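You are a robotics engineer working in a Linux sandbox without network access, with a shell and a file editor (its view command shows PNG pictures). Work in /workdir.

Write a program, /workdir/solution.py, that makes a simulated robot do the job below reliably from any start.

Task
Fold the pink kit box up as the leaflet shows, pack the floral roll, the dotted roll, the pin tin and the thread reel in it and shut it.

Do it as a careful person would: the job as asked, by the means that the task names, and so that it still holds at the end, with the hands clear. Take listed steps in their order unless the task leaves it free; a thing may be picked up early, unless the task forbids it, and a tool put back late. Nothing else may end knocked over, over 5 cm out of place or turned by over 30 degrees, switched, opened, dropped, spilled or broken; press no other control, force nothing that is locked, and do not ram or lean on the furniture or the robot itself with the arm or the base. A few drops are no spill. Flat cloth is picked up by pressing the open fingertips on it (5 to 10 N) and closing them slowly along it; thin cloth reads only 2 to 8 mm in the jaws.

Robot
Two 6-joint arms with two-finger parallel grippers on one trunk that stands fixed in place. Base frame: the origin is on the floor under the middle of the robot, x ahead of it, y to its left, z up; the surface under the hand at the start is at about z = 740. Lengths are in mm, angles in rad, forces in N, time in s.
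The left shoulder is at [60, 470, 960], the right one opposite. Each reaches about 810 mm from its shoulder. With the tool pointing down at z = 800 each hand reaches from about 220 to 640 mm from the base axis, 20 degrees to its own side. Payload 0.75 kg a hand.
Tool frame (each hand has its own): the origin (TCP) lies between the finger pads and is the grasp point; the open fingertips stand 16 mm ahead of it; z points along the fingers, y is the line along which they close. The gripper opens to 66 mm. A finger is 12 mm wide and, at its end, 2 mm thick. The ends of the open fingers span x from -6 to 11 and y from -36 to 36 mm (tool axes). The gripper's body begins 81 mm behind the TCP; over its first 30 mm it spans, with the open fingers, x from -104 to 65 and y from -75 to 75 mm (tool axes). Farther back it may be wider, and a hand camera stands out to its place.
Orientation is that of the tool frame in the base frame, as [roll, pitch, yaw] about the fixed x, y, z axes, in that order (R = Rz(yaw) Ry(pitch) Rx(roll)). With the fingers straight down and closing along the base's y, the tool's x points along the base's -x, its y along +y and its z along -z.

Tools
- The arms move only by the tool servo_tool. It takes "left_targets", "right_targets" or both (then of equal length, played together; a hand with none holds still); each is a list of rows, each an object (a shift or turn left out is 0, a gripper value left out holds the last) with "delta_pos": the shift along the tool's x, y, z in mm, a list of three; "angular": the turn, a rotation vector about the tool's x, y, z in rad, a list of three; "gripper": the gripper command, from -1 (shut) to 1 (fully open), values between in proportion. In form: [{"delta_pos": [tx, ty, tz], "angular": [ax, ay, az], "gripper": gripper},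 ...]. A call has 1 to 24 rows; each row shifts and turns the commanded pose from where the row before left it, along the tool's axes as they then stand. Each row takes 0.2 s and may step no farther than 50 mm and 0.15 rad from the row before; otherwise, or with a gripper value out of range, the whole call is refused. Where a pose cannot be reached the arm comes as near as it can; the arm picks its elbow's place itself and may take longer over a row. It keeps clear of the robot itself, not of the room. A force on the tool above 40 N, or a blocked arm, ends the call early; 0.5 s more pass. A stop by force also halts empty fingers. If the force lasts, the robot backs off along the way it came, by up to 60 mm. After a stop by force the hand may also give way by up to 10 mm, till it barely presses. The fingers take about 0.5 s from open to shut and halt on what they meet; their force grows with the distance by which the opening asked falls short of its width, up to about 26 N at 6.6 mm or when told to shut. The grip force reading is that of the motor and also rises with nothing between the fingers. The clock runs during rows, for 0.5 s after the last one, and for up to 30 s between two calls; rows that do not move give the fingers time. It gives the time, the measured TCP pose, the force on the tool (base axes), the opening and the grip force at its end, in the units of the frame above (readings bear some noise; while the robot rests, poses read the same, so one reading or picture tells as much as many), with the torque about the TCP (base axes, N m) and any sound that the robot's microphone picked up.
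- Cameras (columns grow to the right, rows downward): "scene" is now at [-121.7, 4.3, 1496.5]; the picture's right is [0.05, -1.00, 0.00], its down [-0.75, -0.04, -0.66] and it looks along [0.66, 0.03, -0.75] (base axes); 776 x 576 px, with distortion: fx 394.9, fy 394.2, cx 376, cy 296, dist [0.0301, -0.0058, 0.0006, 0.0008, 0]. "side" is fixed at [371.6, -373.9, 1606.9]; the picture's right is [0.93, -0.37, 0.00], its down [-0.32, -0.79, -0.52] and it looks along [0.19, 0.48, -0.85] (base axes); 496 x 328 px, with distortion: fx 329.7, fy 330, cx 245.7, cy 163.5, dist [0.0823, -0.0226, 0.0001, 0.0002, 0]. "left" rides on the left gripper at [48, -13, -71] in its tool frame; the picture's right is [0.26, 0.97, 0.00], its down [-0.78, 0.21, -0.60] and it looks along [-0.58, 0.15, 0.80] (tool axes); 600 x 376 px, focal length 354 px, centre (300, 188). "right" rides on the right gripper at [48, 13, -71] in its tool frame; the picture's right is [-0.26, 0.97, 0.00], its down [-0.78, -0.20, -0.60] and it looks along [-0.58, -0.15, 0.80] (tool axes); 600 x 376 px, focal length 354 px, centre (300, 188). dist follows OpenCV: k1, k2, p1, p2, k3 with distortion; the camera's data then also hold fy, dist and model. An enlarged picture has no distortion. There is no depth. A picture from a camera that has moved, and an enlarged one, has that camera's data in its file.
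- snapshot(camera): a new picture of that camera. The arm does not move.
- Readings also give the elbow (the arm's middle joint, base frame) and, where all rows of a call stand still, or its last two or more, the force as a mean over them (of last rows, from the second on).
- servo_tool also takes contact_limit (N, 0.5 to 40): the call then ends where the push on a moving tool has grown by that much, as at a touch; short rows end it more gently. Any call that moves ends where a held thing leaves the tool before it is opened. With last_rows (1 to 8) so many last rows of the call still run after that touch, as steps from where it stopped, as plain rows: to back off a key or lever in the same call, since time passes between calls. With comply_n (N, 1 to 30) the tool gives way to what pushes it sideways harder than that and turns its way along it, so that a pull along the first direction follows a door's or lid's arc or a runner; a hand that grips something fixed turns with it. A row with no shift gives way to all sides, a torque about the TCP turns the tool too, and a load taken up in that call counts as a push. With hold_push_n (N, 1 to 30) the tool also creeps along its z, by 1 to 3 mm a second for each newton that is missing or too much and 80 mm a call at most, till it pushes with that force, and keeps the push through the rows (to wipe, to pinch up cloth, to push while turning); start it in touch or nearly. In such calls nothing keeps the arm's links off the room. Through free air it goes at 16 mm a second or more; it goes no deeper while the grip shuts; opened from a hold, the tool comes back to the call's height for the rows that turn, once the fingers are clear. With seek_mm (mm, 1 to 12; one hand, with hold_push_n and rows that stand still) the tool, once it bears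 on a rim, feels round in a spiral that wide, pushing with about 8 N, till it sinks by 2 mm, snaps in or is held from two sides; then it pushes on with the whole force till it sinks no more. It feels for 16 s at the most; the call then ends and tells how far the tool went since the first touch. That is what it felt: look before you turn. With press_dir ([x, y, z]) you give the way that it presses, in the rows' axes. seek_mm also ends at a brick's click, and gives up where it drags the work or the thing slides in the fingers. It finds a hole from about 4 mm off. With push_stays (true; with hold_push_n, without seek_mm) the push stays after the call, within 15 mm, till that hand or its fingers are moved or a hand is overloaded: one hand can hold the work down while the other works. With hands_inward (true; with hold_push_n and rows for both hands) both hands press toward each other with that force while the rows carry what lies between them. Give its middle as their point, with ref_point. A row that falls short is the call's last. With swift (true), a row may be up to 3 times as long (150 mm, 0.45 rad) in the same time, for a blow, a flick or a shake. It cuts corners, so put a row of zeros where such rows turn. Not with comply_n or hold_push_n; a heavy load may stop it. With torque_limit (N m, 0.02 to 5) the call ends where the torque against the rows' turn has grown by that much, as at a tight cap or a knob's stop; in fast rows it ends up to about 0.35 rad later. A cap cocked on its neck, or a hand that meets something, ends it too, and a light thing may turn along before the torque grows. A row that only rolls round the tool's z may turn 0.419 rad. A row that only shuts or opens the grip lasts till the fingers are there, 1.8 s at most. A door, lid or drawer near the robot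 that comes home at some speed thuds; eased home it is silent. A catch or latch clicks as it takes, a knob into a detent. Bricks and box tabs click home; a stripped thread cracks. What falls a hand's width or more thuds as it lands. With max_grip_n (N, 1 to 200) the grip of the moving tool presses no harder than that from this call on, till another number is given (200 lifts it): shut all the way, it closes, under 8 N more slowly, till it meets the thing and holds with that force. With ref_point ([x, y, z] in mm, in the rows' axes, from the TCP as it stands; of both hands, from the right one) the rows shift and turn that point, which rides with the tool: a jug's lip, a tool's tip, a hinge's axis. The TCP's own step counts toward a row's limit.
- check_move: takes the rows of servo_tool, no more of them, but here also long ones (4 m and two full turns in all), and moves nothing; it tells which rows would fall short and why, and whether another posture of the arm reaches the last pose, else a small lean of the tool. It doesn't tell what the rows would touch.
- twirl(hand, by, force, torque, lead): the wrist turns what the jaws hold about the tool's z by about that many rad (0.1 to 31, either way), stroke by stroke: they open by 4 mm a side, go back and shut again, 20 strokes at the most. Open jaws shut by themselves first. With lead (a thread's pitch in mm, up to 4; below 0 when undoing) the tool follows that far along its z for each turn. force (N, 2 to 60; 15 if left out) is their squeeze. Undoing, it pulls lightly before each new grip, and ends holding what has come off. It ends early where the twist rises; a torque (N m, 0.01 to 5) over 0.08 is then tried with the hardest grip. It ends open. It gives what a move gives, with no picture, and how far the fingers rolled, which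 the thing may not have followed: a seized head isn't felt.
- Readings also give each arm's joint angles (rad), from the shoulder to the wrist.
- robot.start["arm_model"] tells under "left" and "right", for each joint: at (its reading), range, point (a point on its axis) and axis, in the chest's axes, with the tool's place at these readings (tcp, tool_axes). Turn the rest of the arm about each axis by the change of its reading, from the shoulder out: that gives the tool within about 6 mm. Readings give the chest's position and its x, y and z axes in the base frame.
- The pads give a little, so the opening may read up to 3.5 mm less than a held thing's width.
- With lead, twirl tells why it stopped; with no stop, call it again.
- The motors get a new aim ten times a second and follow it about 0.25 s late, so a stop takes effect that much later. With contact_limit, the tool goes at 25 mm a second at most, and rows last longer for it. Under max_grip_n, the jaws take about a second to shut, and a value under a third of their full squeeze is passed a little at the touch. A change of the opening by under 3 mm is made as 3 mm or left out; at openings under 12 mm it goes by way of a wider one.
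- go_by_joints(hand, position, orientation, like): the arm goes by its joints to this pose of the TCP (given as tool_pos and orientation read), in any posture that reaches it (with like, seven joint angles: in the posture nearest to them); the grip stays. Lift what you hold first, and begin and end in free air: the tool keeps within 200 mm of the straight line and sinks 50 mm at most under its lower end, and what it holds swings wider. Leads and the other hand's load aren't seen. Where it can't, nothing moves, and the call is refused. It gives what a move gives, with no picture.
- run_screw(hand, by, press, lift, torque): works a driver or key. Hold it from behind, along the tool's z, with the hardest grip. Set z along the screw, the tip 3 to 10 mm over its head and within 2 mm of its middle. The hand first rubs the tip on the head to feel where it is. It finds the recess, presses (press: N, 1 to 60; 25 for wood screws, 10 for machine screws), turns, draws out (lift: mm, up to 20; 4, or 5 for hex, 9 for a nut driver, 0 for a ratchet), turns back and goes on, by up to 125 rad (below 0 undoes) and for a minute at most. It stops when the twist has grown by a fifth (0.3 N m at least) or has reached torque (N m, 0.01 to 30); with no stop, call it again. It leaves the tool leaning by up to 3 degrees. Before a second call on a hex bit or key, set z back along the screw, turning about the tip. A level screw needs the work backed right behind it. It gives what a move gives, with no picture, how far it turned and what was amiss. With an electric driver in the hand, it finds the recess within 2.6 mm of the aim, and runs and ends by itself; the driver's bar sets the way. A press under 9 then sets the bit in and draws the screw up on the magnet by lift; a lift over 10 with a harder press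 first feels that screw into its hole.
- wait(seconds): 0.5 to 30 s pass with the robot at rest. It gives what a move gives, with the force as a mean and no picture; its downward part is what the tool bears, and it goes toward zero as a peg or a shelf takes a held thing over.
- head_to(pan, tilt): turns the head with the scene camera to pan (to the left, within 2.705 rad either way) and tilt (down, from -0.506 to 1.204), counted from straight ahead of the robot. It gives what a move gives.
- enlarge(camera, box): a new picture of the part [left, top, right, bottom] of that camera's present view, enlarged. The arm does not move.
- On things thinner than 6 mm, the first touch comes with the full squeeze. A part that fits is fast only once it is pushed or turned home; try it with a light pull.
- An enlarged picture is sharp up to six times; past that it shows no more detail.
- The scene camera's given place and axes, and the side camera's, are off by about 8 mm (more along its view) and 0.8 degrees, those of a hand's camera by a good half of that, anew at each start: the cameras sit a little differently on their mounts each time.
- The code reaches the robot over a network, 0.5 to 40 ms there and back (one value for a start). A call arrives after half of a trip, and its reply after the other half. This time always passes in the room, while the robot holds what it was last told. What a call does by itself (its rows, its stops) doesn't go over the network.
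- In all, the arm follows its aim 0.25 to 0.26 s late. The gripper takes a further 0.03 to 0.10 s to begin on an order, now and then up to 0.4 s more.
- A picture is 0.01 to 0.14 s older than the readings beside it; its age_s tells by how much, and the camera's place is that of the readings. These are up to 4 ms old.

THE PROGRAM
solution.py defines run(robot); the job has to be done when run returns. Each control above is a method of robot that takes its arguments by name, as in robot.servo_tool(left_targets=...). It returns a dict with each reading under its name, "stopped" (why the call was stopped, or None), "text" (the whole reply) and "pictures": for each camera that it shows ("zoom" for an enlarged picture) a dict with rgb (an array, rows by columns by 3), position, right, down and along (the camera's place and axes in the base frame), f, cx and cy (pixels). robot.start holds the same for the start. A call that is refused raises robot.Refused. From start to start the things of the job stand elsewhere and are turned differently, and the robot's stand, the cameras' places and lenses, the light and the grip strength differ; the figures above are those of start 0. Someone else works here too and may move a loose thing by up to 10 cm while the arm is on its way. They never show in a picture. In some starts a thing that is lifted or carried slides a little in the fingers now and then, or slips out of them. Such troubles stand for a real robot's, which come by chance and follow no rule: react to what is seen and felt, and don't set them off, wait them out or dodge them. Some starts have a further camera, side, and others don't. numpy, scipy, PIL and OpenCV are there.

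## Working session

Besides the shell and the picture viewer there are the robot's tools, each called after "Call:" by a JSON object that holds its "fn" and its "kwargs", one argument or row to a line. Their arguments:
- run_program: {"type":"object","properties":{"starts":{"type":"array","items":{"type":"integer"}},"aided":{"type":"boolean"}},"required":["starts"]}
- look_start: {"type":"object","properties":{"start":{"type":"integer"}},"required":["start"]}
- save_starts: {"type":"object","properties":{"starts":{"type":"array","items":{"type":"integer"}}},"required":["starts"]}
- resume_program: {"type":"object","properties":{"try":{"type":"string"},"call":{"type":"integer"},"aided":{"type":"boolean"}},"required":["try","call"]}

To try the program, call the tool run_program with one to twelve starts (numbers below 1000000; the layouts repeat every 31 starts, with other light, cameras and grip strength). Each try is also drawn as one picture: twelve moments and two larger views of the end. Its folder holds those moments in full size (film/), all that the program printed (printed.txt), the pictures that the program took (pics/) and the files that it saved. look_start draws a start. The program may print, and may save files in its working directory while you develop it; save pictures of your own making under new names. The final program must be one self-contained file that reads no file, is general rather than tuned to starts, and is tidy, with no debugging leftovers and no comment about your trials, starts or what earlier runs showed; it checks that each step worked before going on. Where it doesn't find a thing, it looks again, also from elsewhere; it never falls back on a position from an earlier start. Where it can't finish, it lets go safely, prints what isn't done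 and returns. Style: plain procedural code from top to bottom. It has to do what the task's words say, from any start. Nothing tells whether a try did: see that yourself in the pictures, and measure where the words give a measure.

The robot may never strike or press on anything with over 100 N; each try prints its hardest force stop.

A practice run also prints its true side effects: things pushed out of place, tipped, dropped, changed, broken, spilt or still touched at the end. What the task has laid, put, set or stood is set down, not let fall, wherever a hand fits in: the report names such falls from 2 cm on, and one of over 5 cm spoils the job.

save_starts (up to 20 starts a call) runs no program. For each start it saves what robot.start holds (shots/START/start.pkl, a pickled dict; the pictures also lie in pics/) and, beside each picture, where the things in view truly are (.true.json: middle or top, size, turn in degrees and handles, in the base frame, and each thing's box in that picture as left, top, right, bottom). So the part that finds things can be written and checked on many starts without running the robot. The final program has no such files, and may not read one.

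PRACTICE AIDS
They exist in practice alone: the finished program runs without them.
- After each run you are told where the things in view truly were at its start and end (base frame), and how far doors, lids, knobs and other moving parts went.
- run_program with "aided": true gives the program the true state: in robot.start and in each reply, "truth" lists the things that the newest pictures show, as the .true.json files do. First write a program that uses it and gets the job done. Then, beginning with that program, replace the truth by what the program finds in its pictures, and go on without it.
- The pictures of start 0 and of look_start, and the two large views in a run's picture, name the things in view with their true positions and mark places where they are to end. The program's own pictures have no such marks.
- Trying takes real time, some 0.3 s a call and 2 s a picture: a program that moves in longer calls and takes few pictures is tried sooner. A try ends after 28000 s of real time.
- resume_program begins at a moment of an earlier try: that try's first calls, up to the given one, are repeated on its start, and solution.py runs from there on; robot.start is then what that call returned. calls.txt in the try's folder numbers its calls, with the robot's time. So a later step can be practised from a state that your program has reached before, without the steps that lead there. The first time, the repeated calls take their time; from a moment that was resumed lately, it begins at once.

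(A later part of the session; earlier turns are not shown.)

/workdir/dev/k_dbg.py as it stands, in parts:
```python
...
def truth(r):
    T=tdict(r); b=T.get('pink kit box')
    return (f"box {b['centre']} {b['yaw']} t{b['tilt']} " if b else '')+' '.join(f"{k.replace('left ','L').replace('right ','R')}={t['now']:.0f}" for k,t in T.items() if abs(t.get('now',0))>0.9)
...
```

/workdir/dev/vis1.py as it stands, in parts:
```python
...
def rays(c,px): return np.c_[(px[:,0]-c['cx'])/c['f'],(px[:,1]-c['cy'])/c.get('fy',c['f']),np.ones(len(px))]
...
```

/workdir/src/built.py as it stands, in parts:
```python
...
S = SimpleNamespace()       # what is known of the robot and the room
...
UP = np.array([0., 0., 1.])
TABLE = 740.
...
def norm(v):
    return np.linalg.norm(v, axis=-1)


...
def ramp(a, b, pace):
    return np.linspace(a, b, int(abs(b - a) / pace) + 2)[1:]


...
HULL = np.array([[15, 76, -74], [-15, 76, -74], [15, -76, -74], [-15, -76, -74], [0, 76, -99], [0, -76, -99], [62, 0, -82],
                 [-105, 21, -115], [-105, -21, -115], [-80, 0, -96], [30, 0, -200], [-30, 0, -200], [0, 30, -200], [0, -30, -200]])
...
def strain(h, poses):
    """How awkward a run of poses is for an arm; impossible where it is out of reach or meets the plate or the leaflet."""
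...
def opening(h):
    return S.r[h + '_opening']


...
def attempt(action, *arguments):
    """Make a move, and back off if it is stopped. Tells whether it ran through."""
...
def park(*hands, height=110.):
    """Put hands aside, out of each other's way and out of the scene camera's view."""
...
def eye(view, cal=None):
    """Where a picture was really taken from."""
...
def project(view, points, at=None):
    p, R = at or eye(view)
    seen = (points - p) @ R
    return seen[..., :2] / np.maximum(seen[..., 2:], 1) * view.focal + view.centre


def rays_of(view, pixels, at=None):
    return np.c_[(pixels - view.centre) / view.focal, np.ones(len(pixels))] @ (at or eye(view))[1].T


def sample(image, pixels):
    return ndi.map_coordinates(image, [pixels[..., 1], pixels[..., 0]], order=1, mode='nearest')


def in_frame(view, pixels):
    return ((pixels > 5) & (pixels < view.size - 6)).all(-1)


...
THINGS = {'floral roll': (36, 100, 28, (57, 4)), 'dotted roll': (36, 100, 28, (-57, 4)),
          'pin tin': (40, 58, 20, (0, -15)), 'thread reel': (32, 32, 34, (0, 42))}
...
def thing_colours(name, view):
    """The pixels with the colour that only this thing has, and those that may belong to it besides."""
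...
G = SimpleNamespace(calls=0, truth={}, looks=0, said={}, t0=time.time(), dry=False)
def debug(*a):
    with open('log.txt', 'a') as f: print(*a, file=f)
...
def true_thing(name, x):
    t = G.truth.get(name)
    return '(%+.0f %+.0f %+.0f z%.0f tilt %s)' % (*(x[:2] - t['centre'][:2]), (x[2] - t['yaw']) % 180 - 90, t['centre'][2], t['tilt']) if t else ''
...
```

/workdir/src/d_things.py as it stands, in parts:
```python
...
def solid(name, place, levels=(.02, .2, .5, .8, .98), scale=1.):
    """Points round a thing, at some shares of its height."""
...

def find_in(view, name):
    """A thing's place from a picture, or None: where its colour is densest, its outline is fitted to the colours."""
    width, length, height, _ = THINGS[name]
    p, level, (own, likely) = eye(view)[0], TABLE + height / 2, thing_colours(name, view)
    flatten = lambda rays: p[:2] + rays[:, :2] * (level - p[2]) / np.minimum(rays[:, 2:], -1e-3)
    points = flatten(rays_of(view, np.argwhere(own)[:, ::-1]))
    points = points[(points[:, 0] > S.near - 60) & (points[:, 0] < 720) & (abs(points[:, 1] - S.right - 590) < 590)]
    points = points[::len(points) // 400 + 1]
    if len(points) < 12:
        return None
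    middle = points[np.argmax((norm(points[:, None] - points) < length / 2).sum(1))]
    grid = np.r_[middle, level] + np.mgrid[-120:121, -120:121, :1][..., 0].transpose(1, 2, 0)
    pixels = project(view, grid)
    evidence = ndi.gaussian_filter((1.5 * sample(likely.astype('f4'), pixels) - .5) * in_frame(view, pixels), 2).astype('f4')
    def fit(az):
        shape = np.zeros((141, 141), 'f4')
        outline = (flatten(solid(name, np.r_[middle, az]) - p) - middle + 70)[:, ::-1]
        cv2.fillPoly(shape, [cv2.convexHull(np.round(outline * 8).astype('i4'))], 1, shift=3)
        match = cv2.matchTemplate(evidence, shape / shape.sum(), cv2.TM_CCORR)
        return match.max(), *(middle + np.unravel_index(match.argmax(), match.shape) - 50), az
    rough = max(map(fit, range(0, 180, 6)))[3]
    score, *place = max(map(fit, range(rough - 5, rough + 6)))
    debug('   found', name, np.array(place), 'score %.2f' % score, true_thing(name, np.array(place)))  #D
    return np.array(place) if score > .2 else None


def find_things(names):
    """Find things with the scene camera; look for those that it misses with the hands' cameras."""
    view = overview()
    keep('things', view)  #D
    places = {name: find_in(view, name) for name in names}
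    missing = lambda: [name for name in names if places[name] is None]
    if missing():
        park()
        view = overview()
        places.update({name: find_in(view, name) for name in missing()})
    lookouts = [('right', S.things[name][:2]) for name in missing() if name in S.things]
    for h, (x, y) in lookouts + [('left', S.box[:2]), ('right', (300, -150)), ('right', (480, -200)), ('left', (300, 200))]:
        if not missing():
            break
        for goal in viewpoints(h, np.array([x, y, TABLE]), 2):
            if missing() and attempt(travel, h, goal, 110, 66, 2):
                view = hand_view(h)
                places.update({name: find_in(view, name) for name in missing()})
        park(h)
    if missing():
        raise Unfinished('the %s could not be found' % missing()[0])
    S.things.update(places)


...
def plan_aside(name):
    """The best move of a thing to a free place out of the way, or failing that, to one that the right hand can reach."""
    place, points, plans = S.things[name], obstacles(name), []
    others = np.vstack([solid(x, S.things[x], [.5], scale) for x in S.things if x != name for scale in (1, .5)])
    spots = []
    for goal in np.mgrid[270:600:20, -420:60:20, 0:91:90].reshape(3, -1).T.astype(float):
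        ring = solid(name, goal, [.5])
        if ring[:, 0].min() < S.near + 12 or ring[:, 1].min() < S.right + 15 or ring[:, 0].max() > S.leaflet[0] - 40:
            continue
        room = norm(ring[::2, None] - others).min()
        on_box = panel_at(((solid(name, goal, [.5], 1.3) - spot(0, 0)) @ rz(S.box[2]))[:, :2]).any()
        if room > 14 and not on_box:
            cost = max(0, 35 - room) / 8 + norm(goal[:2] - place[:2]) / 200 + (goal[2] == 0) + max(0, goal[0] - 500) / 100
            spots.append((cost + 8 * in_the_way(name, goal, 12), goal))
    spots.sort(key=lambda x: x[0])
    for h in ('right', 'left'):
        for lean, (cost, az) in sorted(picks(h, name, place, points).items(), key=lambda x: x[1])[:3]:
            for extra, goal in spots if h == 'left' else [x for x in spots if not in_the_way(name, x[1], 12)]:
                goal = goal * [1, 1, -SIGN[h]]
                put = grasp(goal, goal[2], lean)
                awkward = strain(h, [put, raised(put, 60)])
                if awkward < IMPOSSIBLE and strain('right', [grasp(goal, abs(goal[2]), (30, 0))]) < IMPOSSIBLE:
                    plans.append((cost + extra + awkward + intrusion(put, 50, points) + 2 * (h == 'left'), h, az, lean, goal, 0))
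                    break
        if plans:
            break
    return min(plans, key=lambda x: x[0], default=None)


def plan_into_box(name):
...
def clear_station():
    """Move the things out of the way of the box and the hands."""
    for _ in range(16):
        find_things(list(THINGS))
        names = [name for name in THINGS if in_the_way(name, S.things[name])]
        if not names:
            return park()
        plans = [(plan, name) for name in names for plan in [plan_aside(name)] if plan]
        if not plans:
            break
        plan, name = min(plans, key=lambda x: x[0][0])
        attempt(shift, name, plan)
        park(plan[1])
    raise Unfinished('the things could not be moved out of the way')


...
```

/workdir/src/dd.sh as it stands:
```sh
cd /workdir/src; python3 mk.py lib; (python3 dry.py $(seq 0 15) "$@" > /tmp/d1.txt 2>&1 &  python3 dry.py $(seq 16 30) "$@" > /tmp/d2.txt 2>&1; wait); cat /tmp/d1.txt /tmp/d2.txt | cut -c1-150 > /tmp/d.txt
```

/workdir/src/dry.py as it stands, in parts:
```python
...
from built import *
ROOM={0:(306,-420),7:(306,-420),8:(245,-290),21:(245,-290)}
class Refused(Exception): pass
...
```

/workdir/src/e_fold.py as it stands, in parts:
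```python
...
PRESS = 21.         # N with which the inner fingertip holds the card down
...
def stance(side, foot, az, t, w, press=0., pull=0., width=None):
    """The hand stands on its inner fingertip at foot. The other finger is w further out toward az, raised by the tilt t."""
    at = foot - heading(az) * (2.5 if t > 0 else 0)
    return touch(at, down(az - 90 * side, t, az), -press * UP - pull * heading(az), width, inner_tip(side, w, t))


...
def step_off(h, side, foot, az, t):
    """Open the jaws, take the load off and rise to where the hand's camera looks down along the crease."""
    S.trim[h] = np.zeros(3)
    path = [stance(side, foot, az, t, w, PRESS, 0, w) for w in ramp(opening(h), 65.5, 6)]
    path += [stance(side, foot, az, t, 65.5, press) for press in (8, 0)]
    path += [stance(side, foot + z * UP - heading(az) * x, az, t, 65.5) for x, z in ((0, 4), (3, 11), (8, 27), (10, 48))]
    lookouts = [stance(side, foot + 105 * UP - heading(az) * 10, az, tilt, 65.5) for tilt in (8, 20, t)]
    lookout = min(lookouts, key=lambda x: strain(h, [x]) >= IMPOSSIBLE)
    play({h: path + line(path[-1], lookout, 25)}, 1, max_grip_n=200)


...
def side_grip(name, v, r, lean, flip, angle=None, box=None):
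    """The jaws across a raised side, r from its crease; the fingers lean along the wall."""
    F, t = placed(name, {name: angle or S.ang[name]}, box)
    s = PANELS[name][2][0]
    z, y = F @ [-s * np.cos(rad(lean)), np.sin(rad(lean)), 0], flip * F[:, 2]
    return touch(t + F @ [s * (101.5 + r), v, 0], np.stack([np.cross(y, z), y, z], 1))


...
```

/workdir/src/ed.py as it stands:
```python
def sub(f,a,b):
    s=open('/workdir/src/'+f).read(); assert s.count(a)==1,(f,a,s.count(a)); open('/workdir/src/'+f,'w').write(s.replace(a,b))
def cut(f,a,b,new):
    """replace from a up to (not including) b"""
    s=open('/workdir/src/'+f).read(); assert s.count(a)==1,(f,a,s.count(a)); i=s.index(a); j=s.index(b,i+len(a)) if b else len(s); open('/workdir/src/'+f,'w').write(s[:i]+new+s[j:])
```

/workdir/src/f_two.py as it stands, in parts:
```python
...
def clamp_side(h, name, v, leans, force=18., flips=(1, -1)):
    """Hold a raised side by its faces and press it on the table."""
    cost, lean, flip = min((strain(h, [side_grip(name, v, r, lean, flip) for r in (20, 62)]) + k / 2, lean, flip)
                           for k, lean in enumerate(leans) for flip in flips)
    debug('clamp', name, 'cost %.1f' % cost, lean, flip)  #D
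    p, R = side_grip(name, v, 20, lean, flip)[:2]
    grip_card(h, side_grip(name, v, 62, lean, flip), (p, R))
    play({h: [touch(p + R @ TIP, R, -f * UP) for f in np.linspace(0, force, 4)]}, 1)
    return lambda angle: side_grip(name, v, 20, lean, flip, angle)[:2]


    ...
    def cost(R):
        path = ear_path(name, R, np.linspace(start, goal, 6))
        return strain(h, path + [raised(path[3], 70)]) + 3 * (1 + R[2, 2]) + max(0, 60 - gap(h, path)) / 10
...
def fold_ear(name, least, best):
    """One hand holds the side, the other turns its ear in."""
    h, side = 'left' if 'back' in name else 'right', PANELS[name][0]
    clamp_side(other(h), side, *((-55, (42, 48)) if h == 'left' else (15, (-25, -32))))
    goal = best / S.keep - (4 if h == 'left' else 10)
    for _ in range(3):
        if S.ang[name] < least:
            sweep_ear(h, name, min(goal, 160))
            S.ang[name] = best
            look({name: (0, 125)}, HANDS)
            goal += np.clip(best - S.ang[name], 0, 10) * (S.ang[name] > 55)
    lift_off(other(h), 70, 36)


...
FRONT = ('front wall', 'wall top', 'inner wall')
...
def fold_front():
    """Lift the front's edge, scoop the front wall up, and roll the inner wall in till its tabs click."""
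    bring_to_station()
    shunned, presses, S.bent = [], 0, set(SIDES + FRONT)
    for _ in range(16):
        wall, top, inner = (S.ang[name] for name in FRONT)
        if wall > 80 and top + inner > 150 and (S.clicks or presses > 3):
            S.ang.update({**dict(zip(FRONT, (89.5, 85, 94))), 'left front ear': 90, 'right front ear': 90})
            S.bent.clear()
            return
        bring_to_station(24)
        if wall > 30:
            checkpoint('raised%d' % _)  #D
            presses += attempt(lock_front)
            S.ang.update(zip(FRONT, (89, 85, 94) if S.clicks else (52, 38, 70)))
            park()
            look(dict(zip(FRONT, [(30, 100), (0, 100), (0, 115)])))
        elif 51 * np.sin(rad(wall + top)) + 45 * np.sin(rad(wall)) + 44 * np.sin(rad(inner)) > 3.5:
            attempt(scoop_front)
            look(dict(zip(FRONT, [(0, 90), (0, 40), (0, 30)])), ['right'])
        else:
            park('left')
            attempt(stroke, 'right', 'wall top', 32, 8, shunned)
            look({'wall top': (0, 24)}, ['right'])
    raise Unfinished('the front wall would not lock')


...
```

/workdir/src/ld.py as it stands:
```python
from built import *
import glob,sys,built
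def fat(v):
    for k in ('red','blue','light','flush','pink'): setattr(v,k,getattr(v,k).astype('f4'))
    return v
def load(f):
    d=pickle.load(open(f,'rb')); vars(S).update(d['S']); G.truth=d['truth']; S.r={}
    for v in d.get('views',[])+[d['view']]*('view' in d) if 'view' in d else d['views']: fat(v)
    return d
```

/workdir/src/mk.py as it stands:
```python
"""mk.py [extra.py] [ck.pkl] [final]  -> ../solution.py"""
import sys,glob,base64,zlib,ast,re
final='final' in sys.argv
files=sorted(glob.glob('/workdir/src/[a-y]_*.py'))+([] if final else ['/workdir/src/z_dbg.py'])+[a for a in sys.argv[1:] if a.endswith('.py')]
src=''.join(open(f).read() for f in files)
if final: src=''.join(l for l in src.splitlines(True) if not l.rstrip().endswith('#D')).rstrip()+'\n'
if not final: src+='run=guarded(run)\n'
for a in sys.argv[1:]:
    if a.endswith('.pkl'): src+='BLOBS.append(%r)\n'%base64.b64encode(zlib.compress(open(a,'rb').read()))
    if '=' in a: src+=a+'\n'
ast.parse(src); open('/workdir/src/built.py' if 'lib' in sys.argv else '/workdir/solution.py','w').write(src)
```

```bash
cd /workdir; grep -n -e "^==" -e "^slide" -e FAILED runs/074_start8/log.txt | cut -c1-140; cat runs/074_start8/printed.txt; ls runs/074_start8/pics/19[12]*; tail -2 runs/074_start8/calls.txt
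```

```text
11:FAILED travel the arm did not follow
27:== survey done: call 45, clock 82, real 123 | 
51:== side1 done: call 81, clock 154, real 269 | Rside=84
97:slide cost 2.3 right side 0 0 -1 11 [353.1 321.8   0.2] [400. 230.   0.]
136:== side2 done: call 191, clock 367, real 639 | Lside=82 Rside=80
Gave up, as the things could not be moved out of the way. Not done: raising the sides, turning the ears in, folding the front wall, folding the lid's wings and flap, packing the things, shutting the lid.
191 367.5 s snapshot
192 368.4 s enlargels: cannot access 'runs/074_start8/pics/19[12]*': No such file or directory
```

View /workdir/runs/074_start8/pics/225_zoom.png

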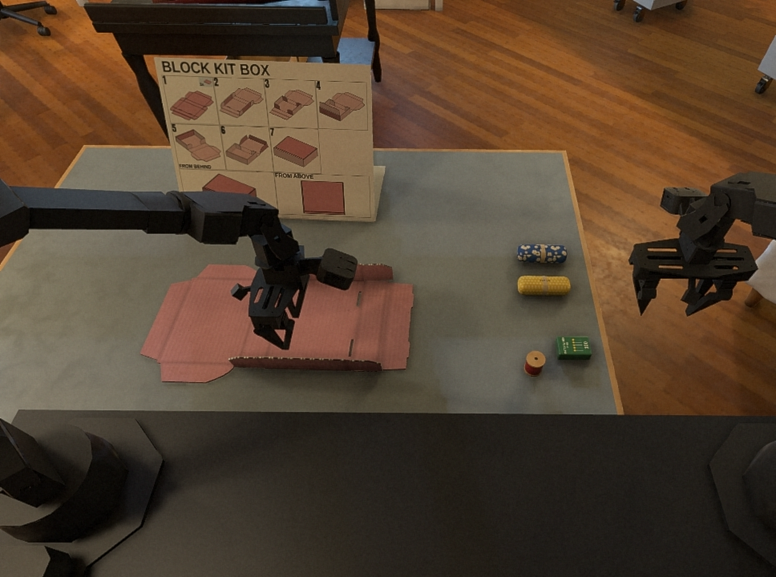

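```bash
cd /workdir/src; cat > /tmp/a.py <<'E'
import sys; sys.path.insert(0,'/workdir/src')
from ld import *
fs=sorted(glob.glob('/workdir/runs/074_start*/things_*.pkl'))
import collections
seen=collections.Counter()
for f in fs:
    k=f.split('/')[3]; seen[k]+=1
    if seen[k]%4!=1 and 'start8/things_192' not in f: continue
    d=load(f); v=d['view']; out=[]
    for name in THINGS:
        own,_=thing_colours(name,v); t=G.truth.get(name)
        if not t: continue
        px=np.argwhere(own); c=project(v,np.array(t['centre'],float)); near=norm(px[:,::-1]-c)<45
        L=v.light[own]
        out.append('%s %d L%.0f | %d L%.0f'%(name[:3],near.sum(),np.percentile(L[near],20) if near.any() else 0,(~near).sum(),np.percentile(L[~near],90) if (~near).any() else 0))
    print(k[9:],'tbl %.0f'%np.median(v.light[(abs(v.red)<.1)&(abs(v.blue)<.1)&(v.light>60)]),' ;; '.join(out))
E
python3 /tmp/a.py
```

```text
0 tbl 88 flo 271 L51 | 160 L113 ;; dot 581 L108 | 793 L113 ;; pin 491 L61 | 162 L42 ;; thr 83 L47 | 32 L54
0 tbl 87 flo 353 L48 | 165 L113 ;; dot 580 L108 | 803 L117 ;; pin 487 L58 | 176 L44 ;; thr 85 L45 | 5 L49
0 tbl 88 flo 256 L44 | 145 L112 ;; dot 916 L70 | 848 L107 ;; pin 475 L58 | 176 L43 ;; thr 80 L47 | 5 L50
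0 tbl 87 flo 269 L49 | 188 L112 ;; dot 582 L108 | 903 L111 ;; pin 444 L64 | 162 L42 ;; thr 79 L47 | 34 L54
16 tbl 88 flo 243 L52 | 2928 L113 ;; dot 694 L98 | 582 L121 ;; pin 642 L68 | 0 L0 ;; thr 61 L44 | 343 L54
16 tbl 90 flo 258 L42 | 2328 L115 ;; dot 680 L83 | 566 L120 ;; pin 564 L66 | 0 L0 ;; thr 63 L53 | 335 L54
19 tbl 91 flo 253 L61 | 1362 L111 ;; dot 600 L111 | 545 L116 ;; pin 571 L62 | 0 L0 ;; thr 51 L51 | 178 L53
19 tbl 92 flo 299 L45 | 1142 L114 ;; dot 736 L93 | 519 L116 ;; pin 594 L65 | 0 L0 ;; thr 76 L46 | 176 L53
19 tbl 91 flo 208 L42 | 1226 L116 ;; dot 870 L64 | 505 L107 ;; pin 564 L64 | 0 L0 ;; thr 70 L44 | 129 L51
19 tbl 91 flo 176 L43 | 1230 L116 ;; dot 875 L64 | 523 L112 ;; pin 342 L58 | 0 L0 ;; thr 80 L43 | 139 L52
2 tbl 91 flo 294 L46 | 2485 L87 ;; dot 610 L123 | 607 L122 ;; pin 605 L65 | 0 L0 ;; thr 74 L48 | 0 L0
2 tbl 92 flo 280 L43 | 543 L123 ;; dot 718 L88 | 562 L124 ;; pin 583 L40 | 0 L0 ;; thr 83 L45 | 0 L0
2 tbl 91 flo 266 L43 | 598 L123 ;; dot 701 L86 | 581 L120 ;; pin 543 L38 | 0 L0 ;; thr 79 L46 | 0 L0
2 tbl 91 flo 249 L48 | 606 L124 ;; dot 880 L72 | 695 L122 ;; pin 378 L65 | 0 L0 ;; thr 82 L45 | 0 L0
23 tbl 88 flo 375 L46 | 2952 L90 ;; dot 524 L116 | 447 L122 ;; pin 594 L63 | 0 L0 ;; thr 64 L53 | 307 L54
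23 tbl 91 flo 531 L59 | 1478 L109 ;; dot 539 L128 | 395 L119 ;; pin 602 L65 | 0 L0 ;; thr 77 L47 | 303 L54
23 tbl 91 flo 249 L43 | 1129 L111 ;; dot 904 L67 | 334 L120 ;; pin 617 L64 | 0 L0 ;; thr 79 L46 | 248 L53
23 tbl 91 flo 220 L46 | 1135 L112 ;; dot 907 L67 | 374 L121 ;; pin 361 L61 | 0 L0 ;; thr 86 L42 | 244 L53
27 tbl 97 flo 329 L49 | 1661 L135 ;; dot 626 L103 | 42 L124 ;; pin 602 L69 | 0 L0 ;; thr 67 L48 | 398 L56
27 tbl 96 flo 374 L57 | 1675 L135 ;; dot 661 L102 | 25 L122 ;; pin 605 L69 | 0 L0 ;; thr 74 L51 | 398 L56
27 tbl 96 flo 268 L44 | 1527 L134 ;; dot 671 L91 | 49 L125 ;; pin 580 L71 | 0 L0 ;; thr 83 L51 | 331 L56
27 tbl 96 flo 239 L49 | 1518 L134 ;; dot 828 L73 | 37 L119 ;; pin 372 L64 | 0 L0 ;; thr 82 L51 | 328 L57
7 tbl 94 flo 236 L60 | 906 L122 ;; dot 656 L86 | 982 L97 ;; pin 439 L58 | 0 L0 ;; thr 81 L52 | 45 L65
7 tbl 94 flo 382 L55 | 856 L122 ;; dot 655 L90 | 742 L111 ;; pin 395 L69 | 0 L0 ;; thr 86 L53 | 59 L61
7 tbl 94 flo 235 L45 | 846 L122 ;; dot 863 L77 | 867 L112 ;; pin 392 L64 | 0 L0 ;; thr 81 L52 | 12 L67
7 tbl 94 flo 213 L44 | 759 L122 ;; dot 866 L77 | 971 L117 ;; pin 374 L67 | 0 L0 ;; thr 91 L50 | 22 L63
8 tbl 103 flo 252 L60 | 1779 L155 ;; dot 658 L82 | 687 L122 ;; pin 511 L73 | 0 L0 ;; thr 59 L49 | 0 L0
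8 tbl 105 flo 204 L40 | 4011 L142 ;; dot 704 L91 | 863 L122 ;; pin 495 L72 | 0 L0 ;; thr 66 L49 | 0 L0
```

```bash
cd /workdir/src; cat > /tmp/e.py <<'E'
from ed import *
cut('d_things.py','def find_in(view, name):','def find_things(names):','''def on_workplace(points):
    """Which points lie on the part of the table where the things can be."""
    (x, y), (front, right, left) = points.T[:2], S.leaflet
    return (x > S.near - 60) & (x < 720) & (y > S.right) & (y < 330) & ~((x > front) & (y > right) & (y < left))


def find_in(view, name):
    """A thing's place from a picture, or None: where its colour is dense, its outline is fitted to the colours."""
    width, length, height, _ = THINGS[name]
    p, level, (own, likely) = eye(view)[0], TABLE + height / 2, thing_colours(name, view)
    flatten = lambda rays: p[:2] + rays[:, :2] * (level - p[2]) / np.minimum(rays[:, 2:], -1e-3)
    points = flatten(rays_of(view, np.argwhere(own)[:, ::-1]))
    points = points[on_workplace(points)]
    points, found = points[::len(points) // 1000 + 1], []
    while len(points) >= 12 and len(found) < 3:
        crowd = (norm(points[:, None] - points) < length / 2).sum(1)
        if crowd.max() < 10:
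            break
        middle = points[np.argmax(crowd)]
        points = points[norm(points - middle) > length]
        pixels = project(view, np.r_[middle, level] + np.mgrid[-120:121, -120:121, :1][..., 0].transpose(1, 2, 0))
        evidence = ndi.gaussian_filter((1.5 * sample(likely.astype('f4'), pixels) - .5) * in_frame(view, pixels), 2).astype('f4')
        def fit(az):
            shape = np.zeros((141, 141), 'f4')
            outline = (flatten(solid(name, np.r_[middle, az]) - p) - middle + 70)[:, ::-1]
            cv2.fillPoly(shape, [cv2.convexHull(np.round(outline * 8).astype('i4'))], 1, shift=3)
            match = cv2.matchTemplate(evidence, shape / shape.sum(), cv2.TM_CCORR)
            return match.max(), *(middle + np.unravel_index(match.argmax(), match.shape) - 50), az
        rough = max(map(fit, range(0, 180, 6)))[3]
        score, *place = max(map(fit, range(rough - 5, rough + 6)))
        around = sample(own.astype('f4'), project(view, solid(name, np.array(place), [.5], 1 + 70 / width))).mean()
        found.append((score - 2 * around, *place))
    if not found:
        return None
    score, *place = max(found)
    debug('   found', name, np.array(place), 'score %.2f' % score, true_thing(name, np.array(place)), ['%.2f' % x[0] for x in found] * (len(found) > 1))  #D
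    return np.array(place) if score > .18 else None


''')
sub('f_two.py','''    cost, lean, flip = min((strain(h, [side_grip(name, v, r, lean, flip) for r in (20, 62)]) + k / 2, lean, flip)
                           for k, lean in enumerate(leans) for flip in flips)
''','''    def cost(lean, flip):
        poses = [side_grip(name, v, r, lean, flip) for r in (20, 62)]
        lowest = np.min((poses[0][0] + HULL @ poses[0][1].T)[:, 2]) - TABLE
        return strain(h, poses) + leans.index(lean) / 2 + max(0, 55 - lowest) / 8
    lean, flip = min(((lean, flip) for lean in leans for flip in flips), key=lambda x: cost(*x))
''')
sub('f_two.py',"'cost %.1f' % cost, lean, flip)  #D","'cost %.1f' % cost(lean, flip), lean, flip)  #D")
sub('f_two.py',"(-55, (42, 48))","(-55, (24, 42, 48))")
sub('f_two.py','''            park('left')
            attempt(stroke,''','''            park('left')
            S.ang.update(dict.fromkeys(FRONT, 0.))
            attempt(stroke,''')
sub('e_fold.py','''    path = [stance(side, foot, az, t, w, PRESS, 0, w) for w in ramp(opening(h), 65.5, 6)]
    path += [stance(side, foot, az, t, 65.5, press) for press in (8, 0)]
''','''    widths = [opening(h), *ramp(opening(h), 65.5, 5), 65.5]
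    path = [stance(side, foot, az, t, w, 13, 0, before) for before, w in zip(widths, widths[1:])]
    path += [stance(side, foot, az, t, 65.5, press) for press in (8, 0)]
''')
E
PYTHONPATH=. python3 /tmp/e.py; python3 mk.py lib; cat > /tmp/a.py <<'E'
import sys; sys.path.insert(0,'/workdir/src')
from ld import *
fs=sorted(glob.glob('/workdir/runs/0[67]*_start*/things_*.pkl'))
print(len(fs)); built.debug=lambda *a:L.append(' '.join(map(str,a))); bad=0;n=0; sc={k:[] for k in THINGS}
for f in fs[::2]+['/workdir/runs/074_start8/things_192.pkl']:
    d=load(f); v=d['view']
    for name in THINGS:
        t=G.truth.get(name); L=[]
        if not t: continue
        x=find_in(v,name); n+=1
        if L: sc[name].append(float(re.search(r'score (\S+)',L[0])[1]))
        if x is None or norm(x[:2]-t['centre'][:2])>14 or (L and "'" in L[0]): print(f[14:],name,L)
print(n,{k:np.percentile(v,[0,5,50]).round(2).tolist() for k,v in sc.items()})
E
time python3 /tmp/a.py 2>&1 | cut -c1-190 | tail -30
```

```text
060_start28/things_584.pkl dotted roll ['   found dotted roll [ 514.5 -195.2  118. ] score -0.17 (-8 -12 +28 z754 tilt 0) []']
068_start28/things_843.pkl floral roll ['   found floral roll [455.2  66.9  92. ] score 0.27 (+14 +2 +0 z757 tilt 0) []']
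068_start28/things_867.pkl pin tin ['   found pin tin [398.   41.4  93. ] score 0.60 (+15 +0 +1 z753 tilt 0) []']
074_start0/things_100.pkl dotted roll ["   found dotted roll [ 600.1 -190.7   45. ] score 0.99 (+3 +1 +0 z754 tilt 0) ['0.99', '0.14', '-0.29']"]
074_start0/things_100.pkl thread reel ["   found thread reel [ 268.4 -184.1  169. ] score 0.94 (-220 -20 +19 z757 tilt 0) ['0.73', '0.94']"]
074_start0/things_165.pkl dotted roll ["   found dotted roll [ 600.7 -190.7   44. ] score 0.98 (+4 +1 -1 z754 tilt 0) ['0.98', '0.16', '-0.32']"]
074_start0/things_165.pkl thread reel ["   found thread reel [ 268.2 -184.3  155. ] score 0.93 (-220 -20 +5 z757 tilt 0) ['0.69', '0.93']"]
074_start0/things_448.pkl dotted roll ["   found dotted roll [ 602.8 -191.    44. ] score 0.98 (+6 +1 -1 z754 tilt 0) ['0.98', '0.14', '-0.38']"]
074_start0/things_460.pkl dotted roll ["   found dotted roll [ 602.9 -191.6   44. ] score 0.98 (+6 +0 -1 z754 tilt 0) ['0.98', '0.09', '-0.35']"]
074_start0/things_460.pkl thread reel ["   found thread reel [ 269.5 -185.9  168. ] score 0.96 (-218 -22 +18 z757 tilt 0) ['0.71', '0.96']"]
074_start0/things_472.pkl dotted roll ["   found dotted roll [333.2  62.8  92. ] score 0.86 (+5 +2 -1 z757 tilt 0) ['0.86', '0.06', '-0.36']"]
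074_start0/things_484.pkl dotted roll ["   found dotted roll [334.3  61.9  95. ] score 0.87 (+6 +1 +2 z757 tilt 0) ['0.87', '0.08', '-0.35']"]
074_start0/things_79.pkl dotted roll ["   found dotted roll [ 600.1 -190.7   45. ] score 0.98 (+3 +1 +0 z754 tilt 0) ['0.98', '0.13', '-0.36']"]
074_start0/things_79.pkl thread reel ["   found thread reel [ 267.4 -182.1  168. ] score 0.95 (-219 -103 +78 z757 tilt 0) ['0.74', '0.95']"]
074_start7/things_109.pkl dotted roll ["   found dotted roll [ 534.5 -266.2   92. ] score 0.98 (+4 -2 +2 z754 tilt 0) ['0.98', '-0.23', '-0.22']"]
074_start7/things_109.pkl thread reel ["   found thread reel [ 264.1 -126.   150. ] score 0.92 (-225 +36 +25 z757 tilt 0) ['0.67', '0.92']"]
074_start7/things_130.pkl dotted roll ["   found dotted roll [ 534.5 -266.2   92. ] score 0.96 (+4 -2 +2 z754 tilt 0) ['0.96', '-0.15', '-0.23']"]
074_start7/things_187.pkl dotted roll ["   found dotted roll [ 535.  -266.7   92. ] score 0.96 (+4 -3 +2 z754 tilt 0) ['0.96', '-0.23', '-0.17']"]
074_start7/things_187.pkl thread reel ["   found thread reel [ 264.6 -125.3  175. ] score 0.93 (-224 +37 +50 z757 tilt 0) ['0.67', '0.93']"]
074_start7/things_448.pkl dotted roll ["   found dotted roll [ 534.5 -265.1   90. ] score 0.97 (+4 -1 +0 z754 tilt 0) ['0.97', '-0.16']"]
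074_start7/things_448.pkl thread reel ["   found thread reel [ 264.  -129.9  155. ] score 0.92 (-225 +32 +30 z757 tilt 0) ['0.66', '0.92']"]
074_start7/things_460.pkl dotted roll ["   found dotted roll [343.4  69.2  90. ] score 0.85 (+2 +0 -1 z757 tilt 0) ['0.85', '-0.15']"]
074_start7/things_472.pkl dotted roll ["   found dotted roll [344.4  68.2  93. ] score 0.85 (+3 -1 +2 z757 tilt 0) ['0.85', '-0.20']"]
074_start7/things_472.pkl thread reel ["   found thread reel [ 264.1 -128.4  150. ] score 0.94 (-225 +34 +25 z757 tilt 0) ['0.66', '0.94']"]
074_start7/things_484.pkl dotted roll ["   found dotted roll [345.4  69.2  93. ] score 0.86 (+4 +0 +2 z757 tilt 0) ['0.86', '-0.15']"]
074_start7/things_88.pkl dotted roll ["   found dotted roll [606.5 -72.2  20. ] score 0.99 (+0 -0 -1 z754 tilt 0) ['0.99', '-0.19', '-0.18']"]
074_start7/things_88.pkl thread reel ["   found thread reel [ 264.3 -127.4  173. ] score 0.91 (-225 +35 +48 z757 tilt 0) ['0.69', '0.91']"]
074_start8/things_192.pkl floral roll ["   found floral roll [ 575.  -202.8   86. ] score 0.31 (+4 +4 -3 z754 tilt 0) ['0.31', '0.21']"]
074_start8/things_192.pkl floral roll ["   found floral roll [ 575.  -202.8   86. ] score 0.31 (+4 +4 -3 z754 tilt 0) ['0.31', '0.21']"]
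328 {'floral roll': [0.23, 0.27, 0.47], 'dotted roll': [-0.17, 0.29, 0.98], 'pin tin': [0.54, 0.56, 0.86], 'thread reel': [0.5, 0.53, 0.68]}
real	0m44.994s
user	0m44.520s
sys	0m0.498s
```

```bash
cd /workdir/src; cat > /tmp/e.py <<'E'
from ed import *
sub('d_things.py',"return (x > S.near - 60) & (x < 720)","return (x > S.near - 60 * (S.near < 255)) & (x < 720)")
cut('d_things.py',"    points, found = points[::len","        middle = points[np","""    points = points[::len(points) // 1000 + 1]
    for _ in range(3):
        if len(points) < 12:
            break
        crowd = (norm(points[:, None] - points) < length / 2).sum(1)
        crowd *= 1 + 2 * (norm(points - S.things.get(name, UP)[:2]) < 130)
""")
cut('d_things.py',"        found.append((score - 2","def find_things","""        debug('   found', name, np.array(place), 'score %.2f' % score, 'around %.2f' % around, true_thing(name, np.array(place)))  #D
        if score > .2 and around < .35:
            return np.array(place)
    return None


""")
E
PYTHONPATH=. python3 /tmp/e.py; python3 mk.py lib; cat > /tmp/a.py <<'E'
import sys; sys.path.insert(0,'/workdir/src')
from ld import *
fs=sorted(glob.glob('/workdir/runs/0[67]*_start*/things_*.pkl'))
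print(len(fs)); built.debug=lambda *a:L.append(' '.join(map(str,a))); bad=0;n=0; sc={k:[] for k in THINGS}; ar={k:[] for k in THINGS}
for f in fs[int(sys.argv[1])::2]:
    d=load(f); v=d['view']
    for name in THINGS:
        t=G.truth.get(name); L=[]
        if not t: continue
        x=find_in(v,name); n+=1
        if L: sc[name].append(float(re.search(r'score (\S+)',L[-1])[1])); ar[name].append(float(re.search(r'around (\S+)',L[-1])[1]))
        if x is None or norm(x[:2]-t['centre'][:2])>14 or len(L)>1 or sc[name][-1]<.27: print(f[14:],name,L)
print(n,{k:np.percentile(v,[0,5,50]).round(2).tolist() for k,v in sc.items()},{k:max(v) for k,v in ar.items()})
E
(python3 /tmp/a.py 0 > /tmp/o0 2>&1 & python3 /tmp/a.py 1 >/tmp/o1 2>&1; wait); cat /tmp/o0 /tmp/o1 | cut -c1-290 | tail -30
```

```text
060_start0/things_637.pkl dotted roll ['   found dotted roll [ 613.2 -192.    44. ] score 0.26 around 0.00 (+16 -0 -1 z754 tilt 0)']
060_start28/things_449.pkl dotted roll ['   found dotted roll [ 539.2 -223.7  134. ] score 0.22 around 0.00 (+17 -41 +44 z754 tilt 0)']
060_start28/things_584.pkl dotted roll ['   found dotted roll [ 514.5 -195.2  118. ] score -0.17 around 0.00 (-8 -12 +28 z754 tilt 0)']
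068_start28/things_843.pkl floral roll ['   found floral roll [455.2  66.9  92. ] score 0.27 around 0.00 (+14 +2 +0 z757 tilt 0)']
068_start28/things_867.pkl pin tin ['   found pin tin [398.   41.4  93. ] score 0.60 around 0.00 (+15 +0 +1 z753 tilt 0)']
074_start19/things_468.pkl floral roll ['   found floral roll [463.8  65.7  91. ] score 0.23 around 0.00 (+4 +4 +1 z757 tilt 0)']
074_start19/things_480.pkl floral roll ['   found floral roll [463.8  66.7  91. ] score 0.23 around 0.00 (+4 +5 +1 z757 tilt 0)']
074_start19/things_493.pkl floral roll ['   found floral roll [463.8  65.7  91. ] score 0.25 around 0.00 (+4 +4 +1 z757 tilt 0)']
324 {'floral roll': [0.23, 0.27, 0.48], 'dotted roll': [-0.17, 0.84, 0.98], 'pin tin': [0.54, 0.56, 0.87], 'thread reel': [0.5, 0.53, 0.68]} {'floral roll': 0.0, 'dotted roll': 0.0, 'pin tin': 0.0, 'thread reel': 0.0}
161
060_start0/things_352.pkl floral roll ['   found floral roll [ 528.7 -285.8   77. ] score 0.76 around 0.00 (+18 -2 -12 z754 tilt 0)']
060_start0/things_352.pkl dotted roll []
060_start0/things_483.pkl floral roll []
060_start0/things_483.pkl dotted roll ['   found dotted roll [ 617.1 -192.    39. ] score 0.05 around 0.00 (+20 -0 -6 z754 tilt 0)']
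060_start0/things_521.pkl floral roll ['   found floral roll [ 528.9 -281.3   70. ] score 0.73 around 0.00 (+18 +3 -19 z754 tilt 0)']
060_start0/things_521.pkl dotted roll []
060_start0/things_581.pkl floral roll []
060_start0/things_581.pkl dotted roll []
060_start0/things_693.pkl floral roll []
060_start0/things_693.pkl dotted roll []
068_start28/things_842.pkl floral roll ['   found floral roll [455.2  66.9  92. ] score 0.26 around 0.00 (+14 +2 +0 z757 tilt 0)']
068_start28/things_866.pkl pin tin ['   found pin tin [397.6  41.7  93. ] score 0.61 around 0.00 (+15 +1 +1 z753 tilt 0)']
068_start28/things_878.pkl pin tin ['   found pin tin [398.   41.4  93. ] score 0.59 around 0.00 (+15 +0 +1 z753 tilt 0)']
068_start28/things_878.pkl thread reel ['   found thread reel [397.8 101.3 152. ] score 0.86 around 0.00 (+15 +0 -5 z760 tilt 0)']
074_start19/things_467.pkl floral roll ['   found floral roll [463.8  65.7  91. ] score 0.23 around 0.00 (+4 +4 +1 z757 tilt 0)']
074_start19/things_479.pkl floral roll ['   found floral roll [463.8  65.7  91. ] score 0.23 around 0.00 (+4 +4 +1 z757 tilt 0)']
074_start19/things_492.pkl floral roll ['   found floral roll [463.8  66.7  91. ] score 0.25 around 0.00 (+4 +5 +1 z757 tilt 0)']
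074_start19/things_504.pkl floral roll ['   found floral roll [463.8  66.7  91. ] score 0.25 around 0.00 (+4 +5 +1 z757 tilt 0)']
074_start7/things_461.pkl floral roll ['   found floral roll [463.4  76.6  91. ] score 0.26 around 0.00 (+5 +3 +0 z757 tilt 0)']
320 {'floral roll': [0.23, 0.26, 0.45], 'dotted roll': [0.05, 0.85, 0.97], 'pin tin': [0.54, 0.55, 0.86], 'thread reel': [0.5, 0.58, 0.68]} {'floral roll': 0.0, 'dotted roll': 0.0, 'pin tin': 0.0, 'thread reel': 0.0}
```

```bash
cd /workdir/src; cat > /tmp/e.py <<'E'
from ed import *
sub('d_things.py',"if score > .2 and around < .35:","if score > (.1 if name == 'floral roll' else .35) and around < .35:")
sub('d_things.py',"""        if not plans:
            break
        plan, name = min(plans, key=lambda x: x[0][0])
        attempt(shift, name, plan)
        park(plan[1])
""","""        if plans:
            plan, name = min(plans, key=lambda x: x[0][0])
            attempt(shift, name, plan)
        park()
""")
E
PYTHONPATH=. python3 /tmp/e.py; cd ..; for s in 2 23 27; do echo "--$s"; grep -B3 -A7 "FAILED shift" runs/074_start$s/log.txt | grep -v -e shares -e TEXT | cut -c1-120; done; cat runs/074_start2/printed.txt | head
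```

```text
--2
   found floral roll [ 579.6 -205.5   86. ] score 0.50 (+3 -0 -3 z754 tilt 0)
shift floral roll right cost 11.6 az 86 lean (25, 0) to [445.8  65.2  89.6]
   found floral roll [ 574.8 -205.8   89. ] score 0.65 (-2 -1 +0 z754 tilt 0)
FAILED shift something is under the fingers
  c450 t909 box 389 62 -0.4 (-3 -0 +1) top=85(94!) inner=94(85!) flap=51(54!)
   found floral roll [ 638.8 -238.9   88. ] score 0.49 (+3 -1 +0 z754 tilt 0)
shift floral roll right cost 10.4 az 88 lean (35, 0) to [445.8  65.2  89.6]
   found floral roll [ 634.8 -239.3   88. ] score 0.66 (-1 -1 +0 z754 tilt 0)
   grip 35.4
   let go at 35.4 [-0.5  1.7  2.3]
--23
shift dotted roll right cost 1.9 az 344 lean (0, 0) to [ 490. -200.   90.]
   found dotted roll [ 489.6 -192.4  164. ] score 0.89 (+6 -2 -1 z754 tilt 0)
   grip 0.0
FAILED shift the dotted roll is not between the fingers
   found floral roll [389.5 -69.1  71. ] score 0.47 (+8 -1 -3 z754 tilt 0)
   found dotted roll [ 448.5 -250.5  164. ] score 0.97 (+7 -2 -1 z754 tilt 0)
   found pin tin [ 284.7 -170.3  170. ] score 0.87 (+6 -1 +0 z750 tilt 0)
   found thread reel [ 353.7 -220.4  150. ] score 0.69 (+8 -2 +36 z757 tilt 0)
shift floral roll right cost 2.5 az 71 lean (0, 0) to [ 290. -280.   90.]
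   found floral roll [387.8 -69.7  74. ] score 0.70 (+6 -2 +0 z754 tilt 0)
   grip 35.3
--27
shift floral roll right cost 10.8 az 88 lean (35, 0) to [458.5  77.2  91.4]
   found floral roll [ 408.4 -301.3   92. ] score 0.66 (+2 -1 +2 z754 tilt 0)
   grip 0.0
FAILED shift the floral roll is not between the fingers
  c570 t1090 box 402 72 1.4 (-0 -0 +0) top=85(95!)
   found floral roll [ 347.2 -320.9   92. ] score 0.55 (+4 -3 +1 z754 tilt 0)
shift floral roll right cost 11.0 az 92 lean (35, 0) to [458.6  77.2  91.4]
   found floral roll [ 345.7 -319.    92. ] score 0.66 (+3 -1 +1 z754 tilt 0)
   grip 35.2
   let go at 35.2 [-0.   1.7  0.7]
The box is folded, packed and shut.
```

```bash
cd /workdir/src; sed -i 's/ROOM={0:(306,-420),7:(306,-420),8:(245,-290),21:(245,-290)}/ROOM={0:(306,-420),7:(306,-348),8:(245,-290),21:(245,-290)}/' dry.py; time sh dd.sh v:clamp; grep -c done /tmp/d.txt; grep -e GAVE -e Error -e '!!' /tmp/d.txt | sed -E 's/[0-9.-]+//g' | sort | uniq -c | sort -rn | head; grep clamp /tmp/d.txt | grep -v '!!' | awk '{print $2,$3,$6,$7}' | sort | uniq -c; grep '!!' /tmp/d.txt | sort -k5,5 -n | tail -12
```

```text
31
     31    !! left raise_panel/fold_over/step_off strain  gap  lim  err  jump 
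     31    !! left fold_wings/raise_panel/fold_over strain  gap  lim  err  jump 
      3    !! left raise_panel/stroke/step_off strain  gap  lim  err  jump 
      2    !! left raise_panel/stroke/grazing_tilt strain  gap  lim  err  jump 
      1    !! right park strain  gap  lim  err  jump 
     31 left side -25 1
     31 left side 24 -1
     29 right side -25 -1
     31 right side -28 1
      2 right side -32 -1
     31 right side 42 1
   !! left raise_panel/fold_over/step_off strain 1.05 gap 413 lim 0.69 err 0 jump 0.67
   !! left raise_panel/fold_over/step_off strain 1.05 gap 413 lim 0.69 err 0 jump 0.67
   !! left raise_panel/fold_over/step_off strain 1.05 gap 413 lim 0.69 err 0 jump 0.67
   !! left raise_panel/fold_over/step_off strain 1.05 gap 413 lim 0.69 err 0 jump 0.67
   !! left raise_panel/fold_over/step_off strain 1.06 gap 415 lim 0.68 err 0 jump 0.70
   !! left raise_panel/fold_over/step_off strain 1.06 gap 415 lim 0.68 err 0 jump 0.70
   !! left raise_panel/stroke/step_off strain 1.30 gap 381 lim 0.49 err 0 jump 0.89
   !! left raise_panel/stroke/step_off strain 1.32 gap 383 lim 0.47 err 0 jump 0.90
   !! left raise_panel/stroke/step_off strain 1.37 gap 383 lim 0.45 err 0 jump 0.91
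   !! left raise_panel/stroke/grazing_tilt strain 10.02 gap 343 lim 0.81 err 0 jump 0.22
   !! left raise_panel/stroke/grazing_tilt strain 10.02 gap 460 lim 0.61 err 0 jump 0.33
   !! right park strain 10.02 gap 99 lim 0.22 err 0 jump 0.44
real	3m23.902s
user	6m6.994s
sys	0m0.469s
```

```bash
cd /workdir/src; python3 mk.py; cp -r /workdir/src /workdir/dev/src_075; cat > /workdir/s.sh <<'E'
#!/bin/sh
# s.sh RUN : compact trouble summary
for d in /workdir/runs/$1_start*; do
  echo "## $(basename $d) $(head -c 110 $d/printed.txt | head -1)"
  grep '^==' $d/log.txt | grep -E 'survey|fold_sides|fold_ears|fold_front|fold_wings|pack|shut' | sed -E 's/== (fold_)?([a-z_]+) done: call [0-9]+, clock ([0-9]+).*/\2 \3/' | tr '\n' ' '; echo
  grep -n -e '^STOP' -e '^FAILED' -e ASTRAY -e REFUSED -e 'LOOK FAILED' -e Traceback -e Error $d/log.txt | grep -v -e 'held thing' -e 'FAILED.*stopped in' | sed -E 's/the force on the tool passed its limit at//; s/\(the readings.*//' | cut -c1-100 | head -${2:-8}
done
E
chmod +x /workdir/s.sh
```

```text
(no output)
```

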